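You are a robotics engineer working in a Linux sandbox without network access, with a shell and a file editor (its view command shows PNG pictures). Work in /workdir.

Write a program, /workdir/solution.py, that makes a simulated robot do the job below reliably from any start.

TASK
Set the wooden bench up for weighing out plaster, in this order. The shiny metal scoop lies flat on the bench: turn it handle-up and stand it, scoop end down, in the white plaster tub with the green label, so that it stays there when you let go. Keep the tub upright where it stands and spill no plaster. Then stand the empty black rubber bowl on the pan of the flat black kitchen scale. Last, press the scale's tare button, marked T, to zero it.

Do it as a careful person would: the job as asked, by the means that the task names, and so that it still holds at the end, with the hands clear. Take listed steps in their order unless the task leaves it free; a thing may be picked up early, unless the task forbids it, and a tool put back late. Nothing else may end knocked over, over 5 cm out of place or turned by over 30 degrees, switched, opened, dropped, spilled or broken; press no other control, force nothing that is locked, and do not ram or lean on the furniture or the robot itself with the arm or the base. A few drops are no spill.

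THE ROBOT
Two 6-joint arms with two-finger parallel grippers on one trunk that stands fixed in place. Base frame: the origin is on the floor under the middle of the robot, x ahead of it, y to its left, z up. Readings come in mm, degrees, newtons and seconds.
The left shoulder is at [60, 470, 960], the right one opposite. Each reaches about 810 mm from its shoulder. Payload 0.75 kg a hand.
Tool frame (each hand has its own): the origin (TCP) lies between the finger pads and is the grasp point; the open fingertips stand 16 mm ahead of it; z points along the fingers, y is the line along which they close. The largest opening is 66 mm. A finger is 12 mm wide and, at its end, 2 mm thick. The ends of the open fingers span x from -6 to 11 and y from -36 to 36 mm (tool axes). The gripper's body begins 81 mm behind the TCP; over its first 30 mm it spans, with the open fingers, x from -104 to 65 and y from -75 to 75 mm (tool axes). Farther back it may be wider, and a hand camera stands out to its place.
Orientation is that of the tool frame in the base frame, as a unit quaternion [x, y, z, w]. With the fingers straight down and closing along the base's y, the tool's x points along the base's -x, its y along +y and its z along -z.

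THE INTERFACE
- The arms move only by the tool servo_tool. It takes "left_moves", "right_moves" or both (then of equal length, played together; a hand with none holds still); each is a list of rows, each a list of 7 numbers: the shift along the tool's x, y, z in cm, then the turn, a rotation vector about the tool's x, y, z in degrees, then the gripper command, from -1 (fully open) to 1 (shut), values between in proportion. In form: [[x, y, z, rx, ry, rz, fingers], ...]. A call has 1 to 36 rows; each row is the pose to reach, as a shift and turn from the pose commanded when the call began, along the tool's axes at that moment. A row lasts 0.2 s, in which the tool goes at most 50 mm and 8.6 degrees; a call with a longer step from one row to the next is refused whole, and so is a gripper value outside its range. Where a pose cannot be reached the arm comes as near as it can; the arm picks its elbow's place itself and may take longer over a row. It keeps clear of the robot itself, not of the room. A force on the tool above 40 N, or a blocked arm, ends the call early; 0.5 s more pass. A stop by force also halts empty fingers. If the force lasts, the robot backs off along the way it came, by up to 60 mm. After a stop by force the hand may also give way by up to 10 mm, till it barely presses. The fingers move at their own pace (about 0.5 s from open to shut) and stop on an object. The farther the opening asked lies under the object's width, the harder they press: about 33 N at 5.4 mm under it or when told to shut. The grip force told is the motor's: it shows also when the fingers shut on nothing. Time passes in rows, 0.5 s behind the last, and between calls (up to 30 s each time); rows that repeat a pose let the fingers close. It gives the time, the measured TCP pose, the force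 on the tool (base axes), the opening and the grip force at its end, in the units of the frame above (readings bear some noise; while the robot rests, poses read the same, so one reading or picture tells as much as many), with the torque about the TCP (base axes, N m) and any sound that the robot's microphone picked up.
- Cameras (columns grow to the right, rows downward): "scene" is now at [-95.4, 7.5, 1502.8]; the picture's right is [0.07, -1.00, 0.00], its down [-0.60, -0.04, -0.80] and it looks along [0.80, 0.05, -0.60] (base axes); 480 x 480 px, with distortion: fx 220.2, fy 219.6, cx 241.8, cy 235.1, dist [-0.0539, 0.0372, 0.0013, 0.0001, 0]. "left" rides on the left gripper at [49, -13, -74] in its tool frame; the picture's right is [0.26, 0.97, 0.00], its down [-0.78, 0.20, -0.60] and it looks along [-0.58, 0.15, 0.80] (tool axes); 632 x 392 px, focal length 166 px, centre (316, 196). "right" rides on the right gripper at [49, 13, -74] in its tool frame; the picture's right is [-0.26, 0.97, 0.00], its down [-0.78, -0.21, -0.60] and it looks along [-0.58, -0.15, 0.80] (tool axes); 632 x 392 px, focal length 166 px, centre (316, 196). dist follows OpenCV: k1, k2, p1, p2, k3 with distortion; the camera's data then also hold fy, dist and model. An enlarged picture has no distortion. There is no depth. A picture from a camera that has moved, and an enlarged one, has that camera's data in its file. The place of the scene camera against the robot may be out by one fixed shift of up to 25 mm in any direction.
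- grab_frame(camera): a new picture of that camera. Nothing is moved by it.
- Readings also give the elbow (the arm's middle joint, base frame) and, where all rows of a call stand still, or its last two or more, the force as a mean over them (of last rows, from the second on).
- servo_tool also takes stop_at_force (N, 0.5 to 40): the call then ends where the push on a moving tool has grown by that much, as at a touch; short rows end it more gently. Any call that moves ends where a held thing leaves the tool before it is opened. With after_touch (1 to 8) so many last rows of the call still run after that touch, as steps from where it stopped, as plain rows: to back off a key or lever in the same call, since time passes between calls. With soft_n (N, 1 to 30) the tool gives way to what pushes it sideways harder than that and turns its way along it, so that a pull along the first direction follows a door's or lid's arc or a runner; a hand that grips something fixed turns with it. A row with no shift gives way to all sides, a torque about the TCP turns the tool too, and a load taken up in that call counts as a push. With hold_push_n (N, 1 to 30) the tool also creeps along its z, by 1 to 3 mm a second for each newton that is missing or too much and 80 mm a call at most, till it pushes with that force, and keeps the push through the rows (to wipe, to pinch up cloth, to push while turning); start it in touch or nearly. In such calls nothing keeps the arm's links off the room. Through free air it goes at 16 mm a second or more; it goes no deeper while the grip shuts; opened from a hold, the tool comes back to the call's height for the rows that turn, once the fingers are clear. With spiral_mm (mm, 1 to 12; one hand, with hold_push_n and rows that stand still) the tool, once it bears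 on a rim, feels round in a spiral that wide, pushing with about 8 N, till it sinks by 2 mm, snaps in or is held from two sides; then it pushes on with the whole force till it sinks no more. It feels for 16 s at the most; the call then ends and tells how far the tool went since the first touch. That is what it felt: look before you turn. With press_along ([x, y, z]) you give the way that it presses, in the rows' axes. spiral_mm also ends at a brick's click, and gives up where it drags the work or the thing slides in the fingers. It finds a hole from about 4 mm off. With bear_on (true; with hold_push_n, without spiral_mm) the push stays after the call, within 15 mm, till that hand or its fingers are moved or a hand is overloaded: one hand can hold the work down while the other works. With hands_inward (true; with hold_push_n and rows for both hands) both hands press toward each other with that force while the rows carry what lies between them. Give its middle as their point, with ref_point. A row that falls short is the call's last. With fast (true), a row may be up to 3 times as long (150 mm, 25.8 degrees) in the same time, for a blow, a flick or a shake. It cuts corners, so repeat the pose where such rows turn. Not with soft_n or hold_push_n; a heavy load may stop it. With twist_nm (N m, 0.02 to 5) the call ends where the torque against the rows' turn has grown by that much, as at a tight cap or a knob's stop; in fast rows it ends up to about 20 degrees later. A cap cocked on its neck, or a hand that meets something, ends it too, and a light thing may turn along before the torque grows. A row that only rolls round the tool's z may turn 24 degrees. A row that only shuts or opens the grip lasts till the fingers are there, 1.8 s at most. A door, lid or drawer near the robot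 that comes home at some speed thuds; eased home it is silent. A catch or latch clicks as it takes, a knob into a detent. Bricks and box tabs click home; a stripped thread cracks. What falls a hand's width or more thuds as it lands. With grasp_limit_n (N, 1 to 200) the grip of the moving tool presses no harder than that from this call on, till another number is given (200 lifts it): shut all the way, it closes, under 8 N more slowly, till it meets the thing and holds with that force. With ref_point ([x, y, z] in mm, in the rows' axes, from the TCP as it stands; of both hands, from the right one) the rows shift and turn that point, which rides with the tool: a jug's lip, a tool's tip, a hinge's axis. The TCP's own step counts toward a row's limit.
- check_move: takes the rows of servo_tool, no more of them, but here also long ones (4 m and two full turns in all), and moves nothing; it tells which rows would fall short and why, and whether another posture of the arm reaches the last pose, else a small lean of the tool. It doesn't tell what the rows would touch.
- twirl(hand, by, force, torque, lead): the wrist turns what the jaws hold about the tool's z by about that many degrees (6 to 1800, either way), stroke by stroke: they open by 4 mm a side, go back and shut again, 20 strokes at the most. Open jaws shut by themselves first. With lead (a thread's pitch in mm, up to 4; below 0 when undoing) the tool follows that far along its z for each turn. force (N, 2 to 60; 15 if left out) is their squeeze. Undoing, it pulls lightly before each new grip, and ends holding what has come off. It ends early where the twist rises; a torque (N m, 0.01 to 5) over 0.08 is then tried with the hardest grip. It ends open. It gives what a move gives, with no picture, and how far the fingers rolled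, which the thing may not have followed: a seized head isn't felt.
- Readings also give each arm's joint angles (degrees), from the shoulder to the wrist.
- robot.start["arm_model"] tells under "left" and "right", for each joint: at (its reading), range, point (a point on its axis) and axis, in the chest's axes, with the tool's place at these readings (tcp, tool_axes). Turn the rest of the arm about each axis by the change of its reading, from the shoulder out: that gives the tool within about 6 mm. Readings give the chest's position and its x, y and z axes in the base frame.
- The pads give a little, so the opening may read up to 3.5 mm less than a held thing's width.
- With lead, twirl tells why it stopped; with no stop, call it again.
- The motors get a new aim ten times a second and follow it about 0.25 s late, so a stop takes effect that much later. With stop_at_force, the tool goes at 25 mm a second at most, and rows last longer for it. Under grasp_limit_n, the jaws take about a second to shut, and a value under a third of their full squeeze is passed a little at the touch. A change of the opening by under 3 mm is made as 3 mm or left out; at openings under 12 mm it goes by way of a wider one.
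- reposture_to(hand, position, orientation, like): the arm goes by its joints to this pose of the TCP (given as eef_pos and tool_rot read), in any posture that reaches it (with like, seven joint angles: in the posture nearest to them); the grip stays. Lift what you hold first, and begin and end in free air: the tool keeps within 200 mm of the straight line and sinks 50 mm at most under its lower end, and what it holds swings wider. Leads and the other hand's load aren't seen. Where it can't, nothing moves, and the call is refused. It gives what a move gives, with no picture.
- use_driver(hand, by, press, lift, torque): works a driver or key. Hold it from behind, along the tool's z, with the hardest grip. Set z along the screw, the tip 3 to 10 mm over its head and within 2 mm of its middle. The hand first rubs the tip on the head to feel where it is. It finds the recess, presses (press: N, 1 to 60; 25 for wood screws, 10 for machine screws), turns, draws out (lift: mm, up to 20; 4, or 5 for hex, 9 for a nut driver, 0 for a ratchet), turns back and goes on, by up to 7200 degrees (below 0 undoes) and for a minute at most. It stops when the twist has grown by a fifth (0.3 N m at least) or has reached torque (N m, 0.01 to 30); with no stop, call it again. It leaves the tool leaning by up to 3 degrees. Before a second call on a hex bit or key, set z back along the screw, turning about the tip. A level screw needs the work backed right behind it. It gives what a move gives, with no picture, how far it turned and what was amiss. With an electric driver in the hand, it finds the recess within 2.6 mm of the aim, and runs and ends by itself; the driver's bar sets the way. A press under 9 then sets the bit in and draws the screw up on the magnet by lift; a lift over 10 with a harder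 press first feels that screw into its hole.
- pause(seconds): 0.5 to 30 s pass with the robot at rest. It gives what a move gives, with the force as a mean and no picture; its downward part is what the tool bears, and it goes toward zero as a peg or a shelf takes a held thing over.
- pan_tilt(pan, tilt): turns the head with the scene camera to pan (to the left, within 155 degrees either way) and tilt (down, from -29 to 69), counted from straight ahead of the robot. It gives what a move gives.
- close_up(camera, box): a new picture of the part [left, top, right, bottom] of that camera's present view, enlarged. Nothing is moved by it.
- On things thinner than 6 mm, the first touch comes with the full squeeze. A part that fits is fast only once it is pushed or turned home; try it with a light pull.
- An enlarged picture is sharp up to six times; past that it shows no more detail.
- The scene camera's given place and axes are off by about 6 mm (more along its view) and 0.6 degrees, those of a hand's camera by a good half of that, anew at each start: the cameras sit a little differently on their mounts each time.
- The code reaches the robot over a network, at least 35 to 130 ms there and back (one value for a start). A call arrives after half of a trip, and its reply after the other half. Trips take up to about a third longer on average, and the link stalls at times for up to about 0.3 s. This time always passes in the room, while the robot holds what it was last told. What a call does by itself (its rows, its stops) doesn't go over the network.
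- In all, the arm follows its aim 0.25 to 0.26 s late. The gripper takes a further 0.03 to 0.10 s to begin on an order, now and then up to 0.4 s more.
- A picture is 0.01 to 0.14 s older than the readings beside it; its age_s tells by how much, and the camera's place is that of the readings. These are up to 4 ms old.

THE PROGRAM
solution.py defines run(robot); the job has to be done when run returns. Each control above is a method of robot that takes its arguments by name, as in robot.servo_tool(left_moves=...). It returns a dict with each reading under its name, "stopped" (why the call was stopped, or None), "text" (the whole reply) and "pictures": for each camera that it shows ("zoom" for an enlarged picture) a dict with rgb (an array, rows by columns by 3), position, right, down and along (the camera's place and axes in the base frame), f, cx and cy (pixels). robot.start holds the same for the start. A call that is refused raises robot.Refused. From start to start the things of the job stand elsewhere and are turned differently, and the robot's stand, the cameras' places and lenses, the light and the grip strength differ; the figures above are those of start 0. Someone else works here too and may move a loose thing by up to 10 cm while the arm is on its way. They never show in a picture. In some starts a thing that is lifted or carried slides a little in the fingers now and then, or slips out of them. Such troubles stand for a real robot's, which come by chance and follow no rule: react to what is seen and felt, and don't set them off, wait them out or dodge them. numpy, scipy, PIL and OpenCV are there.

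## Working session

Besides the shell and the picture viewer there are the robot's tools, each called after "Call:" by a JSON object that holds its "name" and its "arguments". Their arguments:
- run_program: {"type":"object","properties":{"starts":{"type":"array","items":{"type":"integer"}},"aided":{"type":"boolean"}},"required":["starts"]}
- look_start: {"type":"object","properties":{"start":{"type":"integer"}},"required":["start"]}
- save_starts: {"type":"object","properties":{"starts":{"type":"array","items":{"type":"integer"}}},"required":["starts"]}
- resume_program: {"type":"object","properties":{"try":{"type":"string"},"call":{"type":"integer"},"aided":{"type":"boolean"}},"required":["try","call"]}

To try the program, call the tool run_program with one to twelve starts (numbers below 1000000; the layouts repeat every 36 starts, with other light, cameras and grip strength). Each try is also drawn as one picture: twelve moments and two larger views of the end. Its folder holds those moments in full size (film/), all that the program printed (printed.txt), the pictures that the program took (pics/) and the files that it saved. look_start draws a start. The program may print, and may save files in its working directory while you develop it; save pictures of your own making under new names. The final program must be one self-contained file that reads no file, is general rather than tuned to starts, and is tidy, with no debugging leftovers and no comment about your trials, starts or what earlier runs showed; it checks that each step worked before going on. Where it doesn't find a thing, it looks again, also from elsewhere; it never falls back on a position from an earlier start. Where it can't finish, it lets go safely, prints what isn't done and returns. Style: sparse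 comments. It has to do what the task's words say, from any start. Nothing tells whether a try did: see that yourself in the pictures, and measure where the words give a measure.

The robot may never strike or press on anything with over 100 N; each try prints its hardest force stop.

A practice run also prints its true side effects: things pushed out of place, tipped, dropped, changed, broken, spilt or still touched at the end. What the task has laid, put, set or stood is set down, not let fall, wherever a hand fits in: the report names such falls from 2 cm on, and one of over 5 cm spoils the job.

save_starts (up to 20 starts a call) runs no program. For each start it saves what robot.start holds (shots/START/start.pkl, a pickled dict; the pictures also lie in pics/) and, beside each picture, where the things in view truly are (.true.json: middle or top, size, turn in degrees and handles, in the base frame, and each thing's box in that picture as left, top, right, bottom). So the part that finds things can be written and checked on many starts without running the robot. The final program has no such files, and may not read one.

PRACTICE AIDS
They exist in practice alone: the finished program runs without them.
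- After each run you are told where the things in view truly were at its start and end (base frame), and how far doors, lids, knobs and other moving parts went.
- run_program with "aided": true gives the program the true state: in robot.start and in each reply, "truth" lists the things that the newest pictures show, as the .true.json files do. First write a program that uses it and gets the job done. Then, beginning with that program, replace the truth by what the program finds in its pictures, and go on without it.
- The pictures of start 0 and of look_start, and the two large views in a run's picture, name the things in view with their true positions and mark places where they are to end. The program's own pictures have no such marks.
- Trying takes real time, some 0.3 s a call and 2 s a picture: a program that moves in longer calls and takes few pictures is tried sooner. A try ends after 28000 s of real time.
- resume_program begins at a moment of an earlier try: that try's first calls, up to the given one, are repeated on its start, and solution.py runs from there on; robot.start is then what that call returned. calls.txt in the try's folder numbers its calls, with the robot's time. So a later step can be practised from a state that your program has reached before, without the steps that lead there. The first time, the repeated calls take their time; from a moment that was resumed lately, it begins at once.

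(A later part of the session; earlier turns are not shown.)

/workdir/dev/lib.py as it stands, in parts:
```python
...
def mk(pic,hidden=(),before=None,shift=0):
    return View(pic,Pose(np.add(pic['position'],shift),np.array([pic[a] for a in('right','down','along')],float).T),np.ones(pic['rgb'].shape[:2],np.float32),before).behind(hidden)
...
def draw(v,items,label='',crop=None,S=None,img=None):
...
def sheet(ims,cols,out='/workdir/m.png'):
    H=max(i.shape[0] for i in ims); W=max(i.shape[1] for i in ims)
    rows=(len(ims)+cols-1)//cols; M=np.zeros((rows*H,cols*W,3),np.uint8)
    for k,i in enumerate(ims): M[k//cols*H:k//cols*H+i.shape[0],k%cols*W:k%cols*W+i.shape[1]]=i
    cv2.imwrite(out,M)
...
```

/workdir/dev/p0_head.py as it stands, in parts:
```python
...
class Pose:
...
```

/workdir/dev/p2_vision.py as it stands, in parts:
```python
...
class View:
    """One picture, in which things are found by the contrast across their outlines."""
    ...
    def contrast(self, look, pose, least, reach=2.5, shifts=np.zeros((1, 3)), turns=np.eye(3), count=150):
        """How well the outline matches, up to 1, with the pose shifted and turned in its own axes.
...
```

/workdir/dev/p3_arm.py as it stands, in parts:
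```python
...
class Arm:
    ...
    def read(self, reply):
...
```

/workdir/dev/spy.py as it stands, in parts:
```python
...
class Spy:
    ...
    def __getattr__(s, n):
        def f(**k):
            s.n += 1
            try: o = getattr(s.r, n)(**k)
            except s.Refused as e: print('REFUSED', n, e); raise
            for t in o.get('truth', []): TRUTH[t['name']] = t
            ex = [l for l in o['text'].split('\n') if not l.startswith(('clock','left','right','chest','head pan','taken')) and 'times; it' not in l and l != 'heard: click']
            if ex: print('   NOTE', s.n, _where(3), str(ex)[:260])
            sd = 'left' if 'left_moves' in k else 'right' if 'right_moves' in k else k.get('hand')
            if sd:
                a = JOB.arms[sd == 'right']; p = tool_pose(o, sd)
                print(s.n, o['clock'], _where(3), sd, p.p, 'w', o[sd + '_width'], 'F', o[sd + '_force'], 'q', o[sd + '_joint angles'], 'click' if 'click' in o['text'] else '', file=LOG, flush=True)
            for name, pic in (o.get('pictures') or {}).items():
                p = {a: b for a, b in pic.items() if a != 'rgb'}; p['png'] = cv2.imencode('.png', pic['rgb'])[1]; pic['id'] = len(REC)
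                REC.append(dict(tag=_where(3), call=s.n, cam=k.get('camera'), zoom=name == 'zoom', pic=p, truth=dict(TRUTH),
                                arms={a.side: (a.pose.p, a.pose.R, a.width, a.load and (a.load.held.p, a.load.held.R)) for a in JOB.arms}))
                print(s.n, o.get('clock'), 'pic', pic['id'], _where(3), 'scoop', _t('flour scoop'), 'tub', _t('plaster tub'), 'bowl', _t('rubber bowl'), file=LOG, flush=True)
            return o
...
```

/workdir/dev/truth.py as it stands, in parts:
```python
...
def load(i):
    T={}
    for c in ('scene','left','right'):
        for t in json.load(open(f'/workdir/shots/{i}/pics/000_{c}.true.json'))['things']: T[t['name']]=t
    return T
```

```bash
cd /workdir/dev && sed -i "s/'head pan','taken'))/'head pan','taken','stops so far'))/" spy.py && head -c 1500 ../runs/010_start0/printed.txt; echo; sed 's/ q \[.*\]//; s/ tub (.*//' ../runs/010_start0/log.txt | cut -c1-190 | head -190
```

```text
   NOTE 48 feel<stand_scoop ['stops so far: 1, the hardest at 40 N', 'stopped in row 4 (left hand): the force on the tool passed its limit at 40 N (the readings are from after the stop); the commanded pose is now the measured one']
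   NOTE 49 stand_scoop ['stops so far: 1, the hardest at 40 N']
Trouble: the scoop has caught on the tub.
   NOTE 50 reposture<travel<put_down ['stops so far: 1, the hardest at 40 N']
   NOTE 51 travel<put_down<let_go ['stops so far: 1, the hardest at 40 N']
   NOTE 52 travel<put_down<let_go ['stops so far: 1, the hardest at 40 N']
   NOTE 53 reach<put_down<let_go ['stops so far: 1, the hardest at 40 N']
   NOTE 54 reach<put_down<let_go ['stops so far: 1, the hardest at 40 N']
   NOTE 55 reach<put_down<let_go ['stops so far: 1, the hardest at 40 N']
   NOTE 56 feel<put_down<let_go ['stops so far: 1, the hardest at 40 N']
   NOTE 57 feel<put_down<let_go ['stops so far: 1, the hardest at 40 N']
   NOTE 58 feel<put_down<let_go ['stops so far: 1, the hardest at 40 N']
   NOTE 59 feel<put_down<let_go ['stops so far: 1, the hardest at 40 N']
   NOTE 60 fingers<put_down<let_go ['stops so far: 1, the hardest at 40 N']
   NOTE 61 withdraw<put_down<let_go ['stops so far: 1, the hardest at 40 N']
   NOTE 62 travel<park<stand_scoop ['stops so far: 1, the hardest at 40 N']
   NOTE 63 travel<park<stand_scoop ['stops so far: 1, the hardest at 40 N']
   NOTE 64 travel<park<stand_scoop ['stops so far: 1, the hardest at 40 N']
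   NOTE 65 travel<park<stand_scoop ['st
1 2.8 reposture left [ 253.1  642.5 1144.4] w 66.0 F [10.2, 7.8, 10.6] 
2 5.3 reposture right [ 254.  -641.8 1144.4] w 66.0 F [9.0, -6.6, 8.0] 
4 None pic 0 survey<stand_scoop scoop ([579.0, 360.0, 901.0], -84.0, 0, [[587.0, 295.0, 905.0]])
5 None pic 1 survey<stand_scoop scoop ([579.0, 360.0, 901.0], -84.0, 0, [[587.0, 295.0, 905.0]])
6 None pic 2 search_scene:scale<survey:scale<stand_scoop scoop ([579.0, 360.0, 901.0], -84.0, 0, [[587.0, 295.0, 905.0]])
      fit 4 search_scene:scale<survey:scale<stand_scoop SCALE 0.83 [ 552.4 -281.7  880. ] d [-0.6 -1.5  0. ] [ 0.   0.  -0.5]
7 None pic 3 search_scene:tub<survey:tub<stand_scoop scoop ([579.0, 360.0, 901.0], -84.0, 0, [[587.0, 295.0, 905.0]])
      fit 9 search_scene:tub<survey:tub<stand_scoop TUB 0.9 [683.  108.9 880. ] d [-1.9 -1.1  0. ] [0. 0. 0.]
8 None pic 4 search_scene:bowl<survey:bowl<stand_scoop scoop ([579.0, 360.0, 901.0], -84.0, 0, [[587.0, 295.0, 905.0]])
      fit 14 search_scene:bowl<survey:bowl<stand_scoop BOWL 0.81 [ 562.1 -100.5  880. ] d [-2.4 -0.7  0. ] [0. 0. 0.]
9 None pic 5 search_scene:scoop<survey:scoop<stand_scoop scoop ([579.0, 360.0, 901.0], -84.0, 0, [[587.0, 295.0, 905.0]])
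      fit 23 search_scene:scoop<survey:scoop<stand_scoop SCOOP 0.61 [583.7 300.  905. ] d [-1.8 -1.7  0. ] [12.1  0.  -1.4]
      fit 24 search_scene:scoop<survey:scoop<stand_scoop SCOOP_UPTURNED 0.45 [595.6 308.  894. ] d [10.2  6.4  0. ] [-0.1  0.  -2.4]
10 18.9 travel<look_at_scale<stand_scoop right [ 482.3 -337.8 1023. ] w 66.0 F [-14.8, -4.4, -4.4] 
12 None pic 6 close_look:scale<look_at_scale<stand_scoop scoop ([579.0, 360.0, 901.0], -84.0, 0, [[587.0, 295.0, 905.0]])
      fit 25 close_look:scale<look_at_scale<stand_scoop SCALE 0.86 [ 551.8 -280.2  873.4] d [-0.5  1.5 -6.6] [-1.4  1.3  2.8]
13 26.4 travel<__init__<stand_scoop right [ 598.9 -118.8 1107.7] w 66.0 F [-19.4, -7.1, -4.5] 
15 None pic 7 __init__<stand_scoop scoop ([579.0, 360.0, 901.0], -84.0, 0, [[587.0, 295.0, 905.0]])
16 None pic 8 __init__<stand_scoop scoop ([579.0, 360.0, 901.0], -84.0, 0, [[587.0, 295.0, 905.0]])
17 None pic 9 __init__<stand_scoop scoop ([579.0, 360.0, 901.0], -84.0, 0, [[587.0, 295.0, 905.0]])
18 None pic 10 __init__<stand_scoop scoop ([579.0, 360.0, 901.0], -84.0, 0, [[587.0, 295.0, 905.0]])
19 34.1 travel<take:scoop<take_scoop left [558.5 357.8 991.7] w 66.0 F [-17.9, 6.2, -4.5] 
20 34.9 travel<take:scoop<take_scoop left [558.6 357.5 991.8] w 66.0 F [-14.9, 5.5, -2.1] 
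22 None pic 11 close_look:scoop<take:scoop<take_scoop scoop ([579.0, 360.0, 901.0], -84.0, 0, [[587.0, 295.0, 905.0]])
      fit 26 close_look:scoop<take:scoop<take_scoop SCOOP 0.63 [586.1 299.4 909.9] d [ 3.  -2.1  4.9] [ 5.7  0.2 -3.7]
23 38.1 reach<take:scoop<take_scoop left [577.1 296.9 956.6] w 45.9 F [-7.5, 3.0, 1.1] 
25 None pic 12 close_look:scoop<take:scoop<take_scoop scoop ([579.0, 360.0, 901.0], -84.0, 0, [[587.0, 295.0, 905.0]])
      fit 27 close_look:scoop<take:scoop<take_scoop SCOOP 0.63 [587.9 296.5 909. ] d [ 1.7 -2.9  4. ] [1.8 1.1 0.4]
26 41.1 reach<take:scoop<take_scoop left [588.  302.9 908.6] w 45.9 F [3.7, -2.3, 6.3] 
27 42.5 fingers<take:scoop<take_scoop left [588.1 303.1 908.1] w 17.1 F [-6.8, 2.6, 2.5] 
28 44.3 take:scoop<take_scoop<stand_scoop left [587.4 298.7 952. ] w 17.1 F [-2.0, 0.5, -10.0] 
30 None pic 13 take_scoop<stand_scoop scoop ([582.0, 353.0, 929.0], -86.0, 16, [[587.0, 291.0, 951.0]])
      fit 28 take_scoop<stand_scoop SCOOP 0.59 [590.4 291.5 951.8] d [ 2.7 -0.9 -2. ] [  0.4 -11.8   0.6]
31 46.6 reposture<travel<stand_scoop left [586.9 298.2 949.7] w 17.1 F [0.6, -0.7, 4.3] 
32 53.0 travel<stand_scoop left [ 673.1  121.3 1166.2] w 17.1 F [-18.9, 7.0, -6.0] 
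34 None pic 14 views<held_scoop<stand_scoop scoop ([688.0, 104.0, 1112.0], 137.0, 106, [[673.0, 121.0, 1174.0]])
      fit 29 views<held_scoop<stand_scoop TUB 0.87 [683.6 109.3 880. ] d [0.6 0.4 0. ] [0. 0. 0.]
35 None pic 15 views<held_scoop<stand_scoop scoop ([688.0, 104.0, 1112.0], 137.0, 106, [[673.0, 121.0, 1174.0]])
      fit 30 views<held_scoop<stand_scoop TUB 0.7 [682.9 108.2 867.1] d [  0.4  -2.2 -12.9] [-1.9 -1.2  0. ]
      fit 31 held_scoop<stand_scoop SCOOP_ALOFT 0.49 [ 676.   126.3 1172.6] d [-0.1  5.3 -0.8] [  4.1 -10.6  -1.2]
      fit 32 held_scoop<stand_scoop SCOOP_ALOFT 0.5 [ 673.5  125.4 1172.8] d [-0.7  2.6 -0.9] [5.6 9.1 0.2]
      fit 33 held_scoop<stand_scoop SCOOP_ALOFT 0.49 [ 676.   126.3 1172.6] d [-1.7  6.9  0.3] [  3.3 -30.4  -3.5]
      fit 34 held_scoop<stand_scoop SCOOP_ALOFT 0.49 [ 672.6  125.  1172.1] d [ 0.1  0.3 -1. ] [ 5.8 28.6  1.5]
36 56.8 reach<stand_scoop left [ 670.6  120.8 1156.4] w 17.1 F [-13.8, 6.3, -4.8] 
37 57.8 reach<stand_scoop left [ 673.7  118.9 1146.1] w 17.1 F [21.6, -8.5, 2.4] 
38 58.8 reach<stand_scoop left [ 674.3  120.  1145.4] w 17.1 F [21.6, -9.0, 3.0] 
40 None pic 16 views<held_scoop<stand_scoop scoop ([681.0, 111.0, 1088.0], 141.0, 95, [[675.0, 119.0, 1153.0]])
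      fit 35 views<held_scoop<stand_scoop TUB 0.8 [683.4 109.3 880. ] d [-0.1 -0.   0. ] [0. 0. 0.]
41 None pic 17 views<held_scoop<stand_scoop scoop ([681.0, 111.0, 1088.0], 141.0, 95, [[675.0, 119.0, 1153.0]])
      fit 36 views<held_scoop<stand_scoop TUB 0.65 [683.1 108.3 867.4] d [0.2 0.  0.3] [-0.3 -0.1  0. ]
      fit 37 held_scoop<stand_scoop SCOOP_ALOFT 0.39 [ 671.2  126.3 1161.1] d [-4.4  2.9  8.4] [ 5.9 -0.7 -0.1]
      fit 38 held_scoop<stand_scoop SCOOP_ALOFT 0.41 [ 666.5  127.4 1158.9] d [-7.5  2.3  7.2] [ 8.4 17.1 -1.3]
      fit 39 held_scoop<stand_scoop SCOOP_ALOFT 0.38 [ 673.8  124.2 1156.7] d [-3.5  2.5  4. ] [  0.9 -20.2  -1.6]
      fit 40 held_scoop<stand_scoop SCOOP_ALOFT 0.39 [ 673.   122.4 1151. ] d [ 0.2 -4.   0.8] [ 0.4 39.8  0.7]
42 62.1 reach<stand_scoop left [ 668.5  117.4 1141.1] w 17.1 F [-9.3, 4.4, -8.0] 
43 63.1 reach<stand_scoop left [ 670.4  120.4 1142.5] w 17.1 F [12.1, -5.6, 4.5] 
44 64.1 reach<stand_scoop left [ 668.9  116.4 1142. ] w 17.1 F [13.8, -5.1, 3.9] 
45 66.7 feel<stand_scoop left [ 675.3  115.5 1124.1] w 17.1 F [-8.5, 2.4, -1.7] 
46 67.9 feel<stand_scoop left [ 679.1  113.1 1119.5] w 17.1 F [-18.2, 8.2, -5.1] 
47 69.1 feel<stand_scoop left [ 680.9  112.1 1093.2] w 17.1 F [22.7, -11.2, 0.8] 
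48 70.3 feel<stand_scoop left [ 680.4  111.9 1090.6] w 17.1 F [-25.6, 11.3, -9.4] 
49 72.3 stand_scoop left [ 663.   121.9 1161.7] w 17.1 F [28.2, -11.0, 7.3] 
50 73.1 reposture<travel<put_down left [ 664.7  121.2 1151.8] w 17.1 F [1.3, -0.2, 4.2] 
51 79.5 travel<put_down<let_go left [ 574.8  301.6 1090.4] w 16.7 F [-0.7, 0.8, 1.9] 
52 81.9 travel<put_down<let_go left [565.3 319.8 926.6] w 16.7 F [-17.6, 9.7, -1.3] 
53 83.1 reach<put_down<let_go left [566.7 321.  917.1] w 16.7 F [-9.0, 3.1, 2.2] 
54 84.3 reach<put_down<let_go left [566.8 321.6 900.8] w 16.7 F [26.9, -14.1, 3.1] 
55 85.5 reach<put_down<let_go left [567.3 321.6 915.9] w 16.7 F [14.8, -7.8, -5.3] 
56 87.9 feel<put_down<let_go left [568.5 320.2 910.5] w 16.7 F [4.6, -2.7, 5.9] 
57 88.9 feel<put_down<let_go left [571.  319.  907.6] w 16.4 F [-17.6, 10.3, 1.2] 
58 90.2 feel<put_down<let_go left [570.4 318.5 900.7] w 16.4 F [-21.5, 11.2, 3.7] 
59 91.5 feel<put_down<let_go left [571.3 318.6 900.4] w 16.4 F [-20.5, 8.5, 5.0] 
60 93.2 fingers<put_down<let_go left [571.2 318.6 900.4] w 45.6 F [9.0, -4.8, 1.1] 
61 95.4 withdraw<put_down<let_go left [553.8 310.4 967.6] w 45.6 F [20.6, -12.2, 0.8] 
62 101.7 travel<park<stand_scoop left [ 267.4  630.6 1178.9] w 45.6 F [9.0, 6.7, 12.0] 
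63 103.6 travel<park<stand_scoop left [ 250.7  639.5 1152.4] w 45.6 F [0.8, 0.2, 7.6] 
64 109.8 travel<park<stand_scoop right [ 356.  -598.1 1167.9] w 66.0 F [12.6, -6.1, 8.9] 
65 112.8 travel<park<stand_scoop right [ 247.9 -639.7 1152.2] w 66.0 F [0.0, -0.4, 3.0] 
66 None pic 18 survey<stand_scoop scoop ([567.0, 381.0, 901.0], -84.0, 21, [[577.0, 316.0, 905.0]])
67 None pic 19 search_scene:scale<survey:scale<stand_scoop scoop ([567.0, 381.0, 901.0], -84.0, 21, [[577.0, 316.0, 905.0]])
      fit 45 search_scene:scale<survey:scale<stand_scoop SCALE 0.83 [ 552.3 -281.7  880. ] d [-0.6 -1.6  0. ] [ 0.   0.  -0.5]
68 None pic 20 search_scene:tub<survey:tub<stand_scoop scoop ([567.0, 381.0, 901.0], -84.0, 21, [[577.0, 316.0, 905.0]])
      fit 50 search_scene:tub<survey:tub<stand_scoop TUB 0.9 [683.  108.9 880. ] d [-1.9 -1.1  0. ] [0. 0. 0.]
69 None pic 21 search_scene:bowl<survey:bowl<stand_scoop scoop ([567.0, 381.0, 901.0], -84.0, 21, [[577.0, 316.0, 905.0]])
      fit 55 search_scene:bowl<survey:bowl<stand_scoop BOWL 0.81 [ 561.8 -100.4  880. ] d [-2.7 -0.8  0. ] [0. 0. 0.]
70 None pic 22 search_scene:scoop<survey:scoop<stand_scoop scoop ([567.0, 381.0, 901.0], -84.0, 21, [[577.0, 316.0, 905.0]])
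      fit 64 search_scene:scoop<survey:scoop<stand_scoop SCOOP 0.53 [574.  324.5 905. ] d [-1.1 -1.5  0. ] [-12.1  -0.   -0.1]
      fit 65 search_scene:scoop<survey:scoop<stand_scoop SCOOP_UPTURNED 0.44 [587.  329.5 894. ] d [11.8  3.6  0. ] [ 3.2  0.  -0.9]
71 125.5 travel<__init__<stand_scoop right [ 600.  -261.1 1126.2] w 66.0 F [-20.7, -4.0, -7.0] 
72 128.5 travel<__init__<stand_scoop right [ 602.4 -124.7 1112.1] w 66.0 F [-21.7, -8.3, -5.4] 
74 None pic 23 __init__<stand_scoop scoop ([567.0, 381.0, 901.0], -84.0, 21, [[577.0, 316.0, 905.0]])
75 None pic 24 __init__<stand_scoop scoop ([567.0, 381.0, 901.0], -84.0, 21, [[577.0, 316.0, 905.0]])
76 None pic 25 __init__<stand_scoop scoop ([567.0, 381.0, 901.0], -84.0, 21, [[577.0, 316.0, 905.0]])
77 None pic 26 __init__<stand_scoop scoop ([567.0, 381.0, 901.0], -84.0, 21, [[577.0, 316.0, 905.0]])
78 136.3 travel<take:scoop<take_scoop left [555.5 368.4 993. ] w 65.4 F [-4.8, 2.4, 3.0] 
79 137.1 travel<take:scoop<take_scoop left [555.6 368.4 992.8] w 65.4 F [-5.0, 2.2, 2.7] 
81 None pic 27 close_look:scoop<take:scoop<take_scoop scoop ([567.0, 381.0, 901.0], -84.0, 21, [[577.0, 316.0, 905.0]])
      fit 66 close_look:scoop<take:scoop<take_scoop SCOOP 0.64 [576.7 319.1 909.5] d [-1.5 -1.9  4.5] [-10.8   1.3  -3.2]
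82 140.4 reach<take:scoop<take_scoop left [570.9 311.7 955.7] w 45.6 F [-22.8, 12.0, -5.5] 
84 None pic 28 close_look:scoop<take:scoop<take_scoop scoop ([567.0, 381.0, 901.0], -84.0, 21, [[577.0, 316.0, 905.0]])
      fit 67 close_look:scoop<take:scoop<take_scoop SCOOP 0.64 [578.9 316.7 905.6] d [ 2.1 -2.5  0.6] [-6.8 -0.8 -0.5]
85 143.4 reach<take:scoop<take_scoop left [580.  323.2 904.8] w 45.6 F [2.2, -2.1, 4.6] 
86 144.8 fingers<take:scoop<take_scoop left [580.2 323.4 904.1] w 16.1 F [-9.1, 2.8, 3.0] 
87 146.6 take:scoop<take_scoop<stand_scoop left [579.4 316.3 950.2] w 16.1 F [-2.4, 1.5, -9.3] 
89 None pic 29 take_scoop<stand_scoop scoop ([569.0, 374.0, 948.0], -83.0, 22, [[579.0, 309.0, 952.0]])
      fit 68 take_scoop<stand_scoop SCOOP 0.48 [580.2 309.9 950.6] d [ 0.1 -0.1 -1.3] [-1.6 -3.2 -0.9]
90 149.0 reposture<travel<stand_scoop left [579.  315.9 947. ] w 16.1 F [4.5, -0.9, 5.3] 
91 155.2 travel<stand_scoop left [ 674.9  119.2 1179.1] w 16.1 F [-24.5, 10.0, -7.1] 
92 156.2 travel<stand_scoop left [ 677.9  118.2 1172.8] w 16.1 F [1.2, 0.6, 5.2] 
94 None pic 30 views<held_scoop<stand_scoop scoop ([678.0, 113.0, 1114.0], 111.0, 93, [[677.0, 121.0, 1179.0]])
      fit 69 views<held_scoop<stand_scoop TUB 0.84 [683.5 109.3 880. ] d [0.5 0.4 0. ] [0. 0. 0.]
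95 None pic 31 views<held_scoop<stand_scoop scoop ([678.0, 113.0, 1114.0], 111.0, 93, [[677.0, 121.0, 1179.0]])
      fit 70 views<held_scoop<stand_scoop TUB 0.71 [683.1 109.  866.4] d [ -3.    2.3 -13.6] [-1.1 -1.   0. ]
      fit 71 held_scoop<stand_scoop SCOOP_ALOFT 0.42 [ 674.4  120.5 1178.6] d [-3.8  2.3  1. ] [-11.2   1.4   1.3]
      fit 72 held_scoop<stand_scoop SCOOP_ALOFT 0.38 [ 665.3  120.5 1185. ] d [-11.4   0.8   7.8] [ 2.1 21.9 -0.8]
      fit 73 held_scoop<stand_scoop SCOOP_ALOFT 0.43 [ 681.3  121.4 1175.8] d [ 1.6  4.7 -1.4] [-11.5 -16.9  -0.2]
      fit 74 held_scoop<stand_scoop SCOOP_ALOFT 0.15 [ 686.5  108.5 1190.3] d [ 11.2 -12.5  14.1] [-1.6  4.9 -0.3]
96 160.1 reach<stand_scoop left [ 679.5  116.8 1146.4] w 16.1 F [28.6, -9.8, 1.1] 
97 161.3 reach<stand_scoop left [ 678.6  119.3 1158.5] w 16.1 F [0.4, -0.6, -9.5] 
98 162.3 reach<stand_scoop left [ 676.8  116.  1165.7] w 16.1 F [-1.8, 1.4, -7.4] 
100 None pic 32 views<held_scoop<stand_scoop scoop ([682.0, 112.0, 1110.0], 160.0, 94, [[675.0, 119.0, 1175.0]])
      fit 75 views<held_scoop<stand_scoop TUB 0.84 [683.5 109.3 880. ] d [ 0. -0.  0.] [0. 0. 0.]
101 None pic 33 views<held_scoop<stand_scoop scoop ([682.0, 112.0, 1110.0], 160.0, 94, [[675.0, 119.0, 1175.0]])
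      fit 76 views<held_scoop<stand_scoop TUB 0.68 [683.1 108.9 866.4] d [-0.  -0.1 -0. ] [-0.2 -0.  -0. ]
      fit 77 held_scoop<stand_scoop SCOOP_ALOFT 0.4 [ 680.1  119.7 1172. ] d [0.3 0.6 1.8] [-0.3 -0.4 -0.3]
      fit 78 held_scoop<stand_scoop SCOOP_ALOFT 0.39 [ 672.9  118.4 1174.2] d [-6.1 -1.4  4.1] [ 0.8 17.8  2.7]
      fit 79 held_scoop<stand_scoop SCOOP_ALOFT 0.4 [ 681.1  119.7 1171.8] d [0.6 1.4 1.7] [ -1.5 -18.7  -7.2]
      fit 80 held_scoop<stand_scoop SCOOP_ALOFT 0.34 [ 665.   117.  1176.7] d [-13.4  -3.6   7.2] [ 1.5 36.3  5.2]
102 165.9 reach<stand_scoop left [ 677.   116.5 1153.3] w 16.1 F [17.9, -5.8, 0.1] 
103 167.6 feel<stand_scoop left [ 679.3  119.8 1133.7] w 16.1 F [24.9, -7.3, 0.0] 
104 169.1 feel<stand_scoop left [ 677.3  117.7 1119.9] w 16.1 F [23.5, -8.0, -1.0] 
105 170.7 feel<stand_scoop left [ 676.7  119.1 1109.5] w 16.1 F [21.8, -8.4, -2.0] 
106 173.3 feel<stand_scoop left [ 676.2  118.8 1102.4] w 16.1 F [-7.2, 3.1, 1.2] 
107 174.9 feel<stand_scoop left [ 675.7  119.5 1092.7] w 16.1 F [1.8, -1.7, 3.9] 
108 176.5 feel<stand_scoop left [ 675.3  119.2 1079.6] w 16.1 F [2.6, -0.6, 4.4] 
109 178.1 feel<stand_scoop left [ 675.3  119.8 1066.9] w 16.1 F [3.1, -0.3, 3.8] 
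110 179.2 feel<stand_scoop left [ 677.   119.5 1062.6] w 16.1 F [-9.5, 3.3, 3.3] 
111 180.8 feel<stand_scoop left [ 676.1  120.4 1055.6] w 16.1 F [-2.0, 2.5, 3.3] 
112 182.0 feel<stand_scoop left [ 676.5  120.8 1051.5] w 16.1 F [3.3, -0.5, 5.8] 
113 183.0 feel<stand_scoop left [ 677.6  119.9 1050. ] w 16.1 F [-4.4, 2.1, 5.7] 
114 185.2 fingers<stand_scoop left [ 677.9  120.  1051.2] w 30.1 F [2.5, -1.2, 1.2] 
115 186.7 fingers<stand_scoop left [ 677.8  119.9 1050.9] w 66.0 F [-0.1, 1.6, -0.9] 
116 188.9 stand_scoop left [ 614.8  181.8 1077.3] w 66.0 F [17.8, -9.0, -3.6] 
117 189.7 reposture<travel<park left [ 614.7  181.5 1074.2] w 66.0 F [1.4, -0.8, 4.8] 
118 195.9 travel<park<stand_scoop left [ 365.5  557.  1089.6] w 66.0 F [2.3, -0.6, -9.1] 
119 198.9 travel<park<stand_scoop left [ 249.8  638.7 1153.3] w 66.0 F [1.9, 0.6, -9.0] 
121 None pic 34 views<scoop_stands<stand_scoop scoop ([671.0, 133.0, 987.0], 140.0, 104, [[657.0, 149.0, 1049.0]])
      fit 81 views<scoop_stands<stand_scoop TUB 0.82 [683.  109.8 880. ] d [-0.5  0.5  0. ] [0. 0. 0.]
122 None pic 35 views<scoop_stands<stand_scoop scoop ([671.0, 133.0, 987.0], 140.0, 104, [[657.0, 149.0, 1049.0]])
      fit 82 views<scoop_stands<stand_scoop TUB 0.64 [682.2 108.7 866.8] d [-0.9 -0.1  0.4] [-0.1 -0.2  0. ]
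      fit 83 scoop_stands<stand_scoop SCOOP_ALOFT 0.53 [ 656.2  151.  1047.4] d [-24.6  27.4  -8.9] [  2.3 -11.4  -7.4]
123 207.1 travel<park<set_bowl right [ 381.2 -596.7 1145.1] w 66.0 F [14.2, -6.0, 8.3] 
124 210.3 travel<park<set_bowl right [ 245.6 -640.9 1153. ] w 66.0 F [8.1, -8.3, 8.9] 
125 None pic 36 survey<set_bowl scoop ([671.0, 133.0, 987.0], 140.0, 104, [[657.0, 149.0, 1049.0]])
126 None pic 37 search_scene:scale<survey:scale<set_bowl scoop ([671.0, 133.0, 987.0], 140.0, 104, [[657.0, 149.0, 1049.0]])
      fit 88 search_scene:scale<survey:scale<set_bowl SCALE 0.83 [ 552.3 -281.7  880. ] d [-0.5 -1.6  0. ] [ 0.   0.  -0.5]
127 None pic 38 search_scene:tub<survey:tub<set_bowl scoop ([671.0, 133.0, 987.0], 140.0, 104, [[657.0, 149.0, 1049.0]])
      fit 93 search_scene:tub<survey:tub<set_bowl TUB 0.84 [682.5 109.5 880. ] d [-1.8 -0.9  0. ] [0. 0. 0.]
128 None pic 39 search_scene:bowl<survey:bowl<set_bowl scoop ([671.0, 133.0, 987.0], 140.0, 104, [[657.0, 149.0, 1049.0]])
      fit 98 search_scene:bowl<survey:bowl<set_bowl BOWL 0.81 [ 561.9 -100.5  880. ] d [-2.5 -0.9  0. ] [0. 0. 0.]
129 222.2 travel<take:bowl<set_bowl right [ 498.5 -299.5 1189. ] w 66.0 F [-15.3, -5.8, -12.9] 
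130 225.5 travel<take:bowl<set_bowl right [ 498.3  -90.7 1034. ] w 66.0 F [-19.0, -16.0, -9.7] 
132 None pic 40 close_look:bowl<take:bowl<set_bowl scoop ([671.0, 133.0, 987.0], 140.0, 104, [[657.0, 149.0, 1049.0]])
      fit 99 close_look:bowl<take:bowl<set_bowl BOWL 0.84 [ 567.5 -107.   876.3] d [ 5.2 -6.3 -3.7] [-1.5 -0.5  0. ]
133 228.7 reach<take:bowl<set_bowl right [511.3 -81.7 975.3] w 48.0 F [1.7, 2.0, 6.7] 
135 None pic 41 close_look:bowl<take:bowl<set_bowl scoop ([671.0, 133.0, 987.0], 140.0, 104, [[657.0, 149.0, 1049.0]])
      fit 100 close_look:bowl<take:bowl<set_bowl BOWL 0.85 [ 568.5 -105.5  876.3] d [ 1.   1.5 -3.7] [-2.2 -0.6  0. ]
136 231.8 reach<take:bowl<set_bowl right [519.5 -77.6 921.1] w 48.0 F [3.3, 3.7, 5.6] 
137 233.2 fingers<take:bowl<set_bowl right [520.1 -77.9 920.6] w 2.8 F [1.0, 1.7, 6.4] 
138 235.0 take:bowl<set_bowl right [515.7 -83.2 964.3] w 2.5 F [-0.4, -0.6, -9.8] 
139 235.9 reposture<travel<put_down right [515.2 -83.6 959.6] w 2.5 F [3.4, 2.9, 6.0] 
140 239.1 travel<put_down<set_bowl right [ 542.7 -228.5  973.7] w 2.5 F [-9.4, -4.1, -1.6] 
141 240.3 reach<put_down<set_bowl right [ 542.5 -230.4  964.3] w 2.5 F [3.5, 2.9, 5.8] 
142 241.5 feel<put_down<set_bowl right [ 543.9 -231.6  959.6] w 2.5 F [2.6, 2.3, 6.0] 
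143 242.7 feel<put_down<set_bowl right [ 544.1 -232.   952.7] w 2.5 F [3.0, 0.9, 6.4] 
144 243.9 feel<put_down<set_bowl right [ 543.4 -231.4  947.8] w 2.5 F [3.1, 0.6, 6.4] 
145 245.1 feel<put_down<set_bowl right [ 542.8 -230.5  942. ] w 2.5 F [2.6, 1.9, 5.6] 
146 246.2 feel<put_down<set_bowl right [ 543.  -230.5  939.4] w 2.5 F [7.3, 4.1, 15.6] 
147 247.4 feel<put_down<set_bowl right [ 543.5 -230.2  939.2] w 2.8 F [2.0, 2.1, 18.9] 
148 249.0 fingers<put_down<set_bowl right [ 543.1 -231.4  929.7] w 47.7 F [-3.4, -0.8, 3.6] 
149 251.2 withdraw<put_down<set_bowl right [ 532.3 -235.6 1011.1] w 47.7 F [0.2, -0.5, -9.0] 
150 257.4 travel<park<set_bowl right [ 269.2 -630.8 1158.1] w 47.7 F [10.2, -7.1, 8.7] 
151 259.2 travel<park<set_bowl right [ 249.2 -639.6 1150.2] w 47.7 F [0.6, 1.2, 3.6] 
152 None pic 42 survey<set_bowl scoop ([671.0, 133.0, 987.0], 140.0, 104, [[657.0, 149.0, 1049.0]])
153 None pic 43 search_scene:scale<survey:scale<set_bowl scoop ([671.0, 133.0, 987.0], 140.0, 104, [[657.0, 149.0, 1049.0]])
      fit 105 search_scene:scale<survey:scale<set_bowl SCALE 0.83 [ 552.2 -281.8  880. ] d [-0.9 -1.4  0. ] [ 0.   0.  -0.4]
154 None pic 44 search_scene:tub<survey:tub<set_bowl scoop ([671.0, 133.0, 987.0], 140.0, 104, [[657.0, 149.0, 1049.0]])
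      fit 110 search_scene:tub<survey:tub<set_bowl TUB 0.84 [682.6 109.5 880. ] d [-1.7 -1.   0. ] [0. 0. 0.]
155 None pic 45 search_scene:bowl<survey:bowl<set_bowl scoop ([671.0, 133.0, 987.0], 140.0, 104, [[657.0, 149.0, 1049.0]])
      fit 115 search_scene:bowl<survey:bowl<set_bowl BOWL 0.74 [ 564.8 -279.3  898. ] d [-28.1   5.8   0. ] [0. 0. 0.]
```

View /workdir/runs/010_start0/film.png

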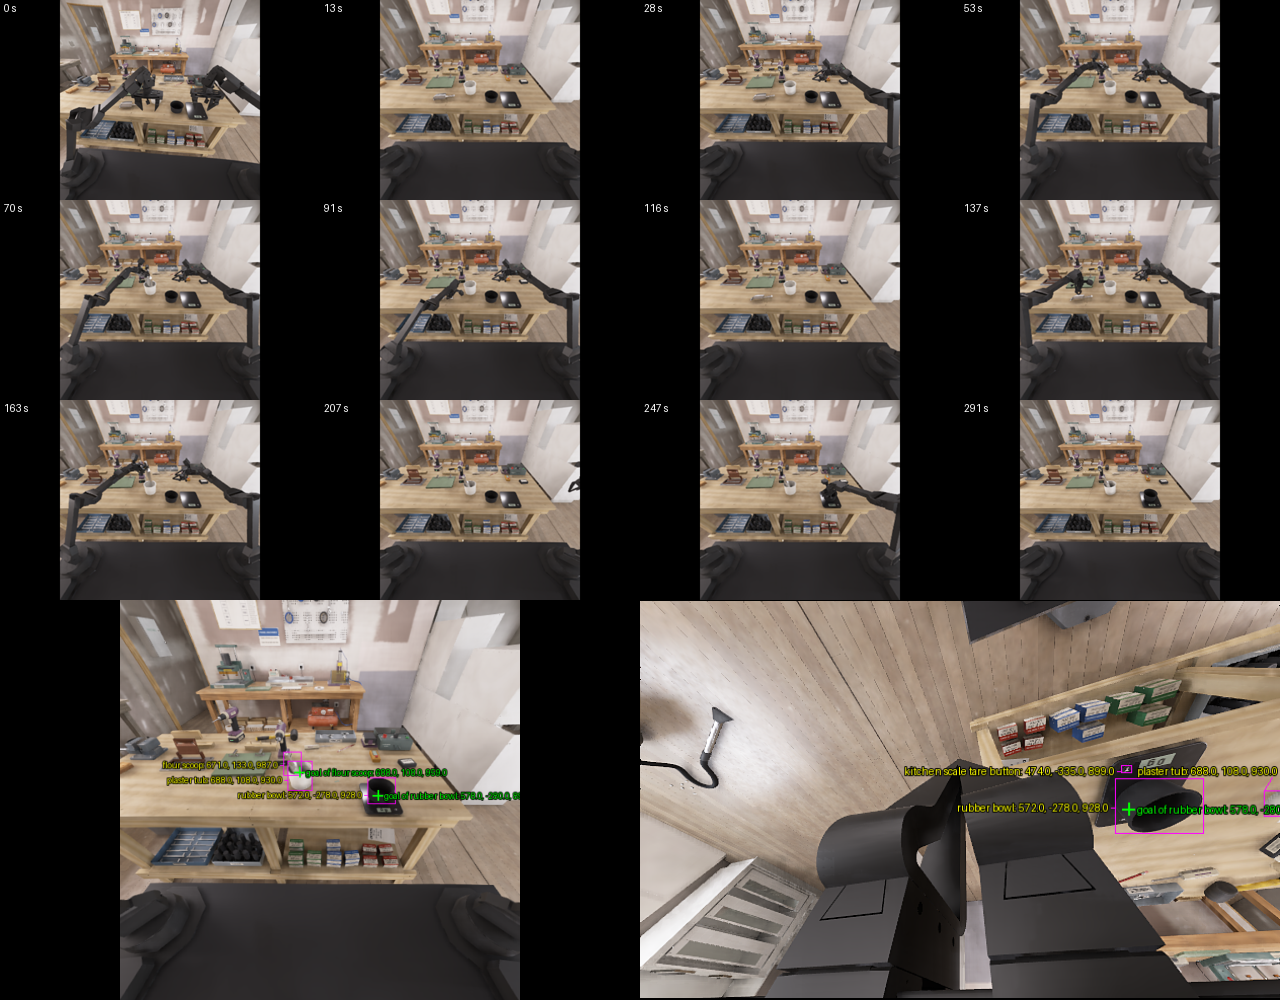

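```bash
cd /workdir/dev && export OMP_NUM_THREADS=1 OPENBLAS_NUM_THREADS=1 && cat >> lib.py <<'E'
def load2(rn):
    REC,FITS=pickle.load(open(glob.glob(f'/workdir/runs/{rn}/rec2.pkl')[0],'rb'))
    return REC,FITS
def pic2(REC,i):
    p=REC[i]['pic']
    if 'rgb' not in p: p['rgb']=cv2.imdecode(p['png'],1)
    return p
def views2(REC,F):
    out=[]
    for d in F['views']:
        b=mk(pic2(REC,d['before'])) if d['before'] is not None else None
        out.append(View(pic2(REC,d['id']),Pose(*d['cam']),cv2.imdecode(d['clear'],0).astype(np.float32),b))
    return out
def shade(v):
    img=v.picture['rgb'][...,::-1].copy(); img[v.clear==0]=img[v.clear==0]*0.8+[45,0,0]; return img
E
cat > sf.py <<'E'
# sf.py cols size crop run:fit,fit ...   (fit "n" suffix: newness map)
exec(open('/workdir/dev/lib.py').read())
cols,S,crop=int(sys.argv[1]),int(sys.argv[2]),float(sys.argv[3]); ims=[]
for a in sys.argv[4:]:
    rn,fs=a.split(':'); REC,FITS=load2(rn)
    for f in fs.split(','):
        if f[0]=='p':
            ims.append(draw(mk(pic2(REC,int(f[1:]))),[],f'{rn} {f}',None,S)); continue
        F=FITS[int(f.rstrip('n'))]
        for v in views2(REC,F):
            look=globals()[F['look']]; p=Pose(*F['pose']); img=shade(v)
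            lab=f"{rn} {f} {F['look']} {F['score']:.2f} ({v.contrast(look,p,0.4)[0]:.2f})"
            ims.append(draw(v,[(look,p,(0,255,0))],lab,crop or None,S,img))
            if f.endswith('n'):
                ims.append(draw(v,[(look,p,(0,255,0))],lab,crop or None,S,np.dstack([(v.maps['sharp'][...,2]*120).astype(np.uint8)]*3)))
sheet(ims,cols)
E
python sf.py 4 400 1.4 010_start0:31n,37n,71n,83n; grep -n "fit" ../runs/010_start12/log.txt | tail -5 | cut -c1-150; grep "^4[4-9] \|^3[2-8] " ../runs/010_start0/log.txt | grep -v pic | cut -c1-170
```

```text
190:      fit 109 close_look:scale<tare SCALE 0.5 [ 560.8 -291.3  878.5] d [ 3.8 -9.7 -1.5] [-0.2 -0.2  0.6]
193:      fit 114 close_look:scale<tare SCALE 0.43 [ 563.2 -291.5  877.8] d [ 2.4 -0.2 -2.2] [ 0.1 -1.   0.2]
198:      fit 119 close_look:scale<look_at_scale<tare SCALE 0.89 [ 556.9 -281.9  882. ] d [-0.2 -0.3  2. ] [ 1.7  2.4 -0. ]
201:      fit 120 close_look:scale<tare SCALE 0.51 [ 560.8 -291.1  878.5] d [ 3.9 -9.2 -1.5] [-0.1  0.1  0.5]
204:      fit 125 close_look:scale<tare SCALE 0.4 [ 563.6 -291.5  877.6] d [ 2.8 -0.4 -2.4] [ 0.  -1.   0.6]
32 53.0 travel<stand_scoop left [ 673.1  121.3 1166.2] w 17.1 F [-18.9, 7.0, -6.0] q [24.0, 36.9, 0.0, 42.4, 38.6, 33.7, -41.0] 
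36 56.8 reach<stand_scoop left [ 670.6  120.8 1156.4] w 17.1 F [-13.8, 6.3, -4.8] q [24.8, 48.4, 0.0, 15.5, 21.5, 56.4, -23.5] 
37 57.8 reach<stand_scoop left [ 673.7  118.9 1146.1] w 17.1 F [21.6, -8.5, 2.4] q [24.9, 48.5, 0.0, 17.2, 21.8, 55.0, -23.6] 
38 58.8 reach<stand_scoop left [ 674.3  120.  1145.4] w 17.1 F [21.6, -9.0, 3.0] q [24.6, 48.4, 0.0, 17.6, 22.3, 55.0, -24.2] 
44 64.1 reach<stand_scoop left [ 668.9  116.4 1142. ] w 17.1 F [13.8, -5.1, 3.9] q [25.3, 48.3, 0.0, 17.3, 20.8, 56.6, -23.0] 
45 66.7 feel<stand_scoop left [ 675.3  115.5 1124.1] w 17.1 F [-8.5, 2.4, -1.7] q [25.1, 48.3, 0.0, 20.8, 21.7, 53.8, -24.2] 
46 67.9 feel<stand_scoop left [ 679.1  113.1 1119.5] w 17.1 F [-18.2, 8.2, -5.1] q [25.3, 50.3, 0.0, 18.1, 21.0, 54.2, -24.1] 
47 69.1 feel<stand_scoop left [ 680.9  112.1 1093.2] w 17.1 F [22.7, -11.2, 0.8] q [25.2, 47.9, 0.0, 27.2, 22.8, 49.3, -26.7] 
48 70.3 feel<stand_scoop left [ 680.4  111.9 1090.6] w 17.1 F [-25.6, 11.3, -9.4] q [25.2, 47.3, 0.0, 28.9, 23.5, 48.4, -27.4] 
49 72.3 stand_scoop left [ 663.   121.9 1161.7] w 17.1 F [28.2, -11.0, 7.3] q [25.3, 44.4, 0.0, 21.5, 20.2, 54.9, -23.0] 
```

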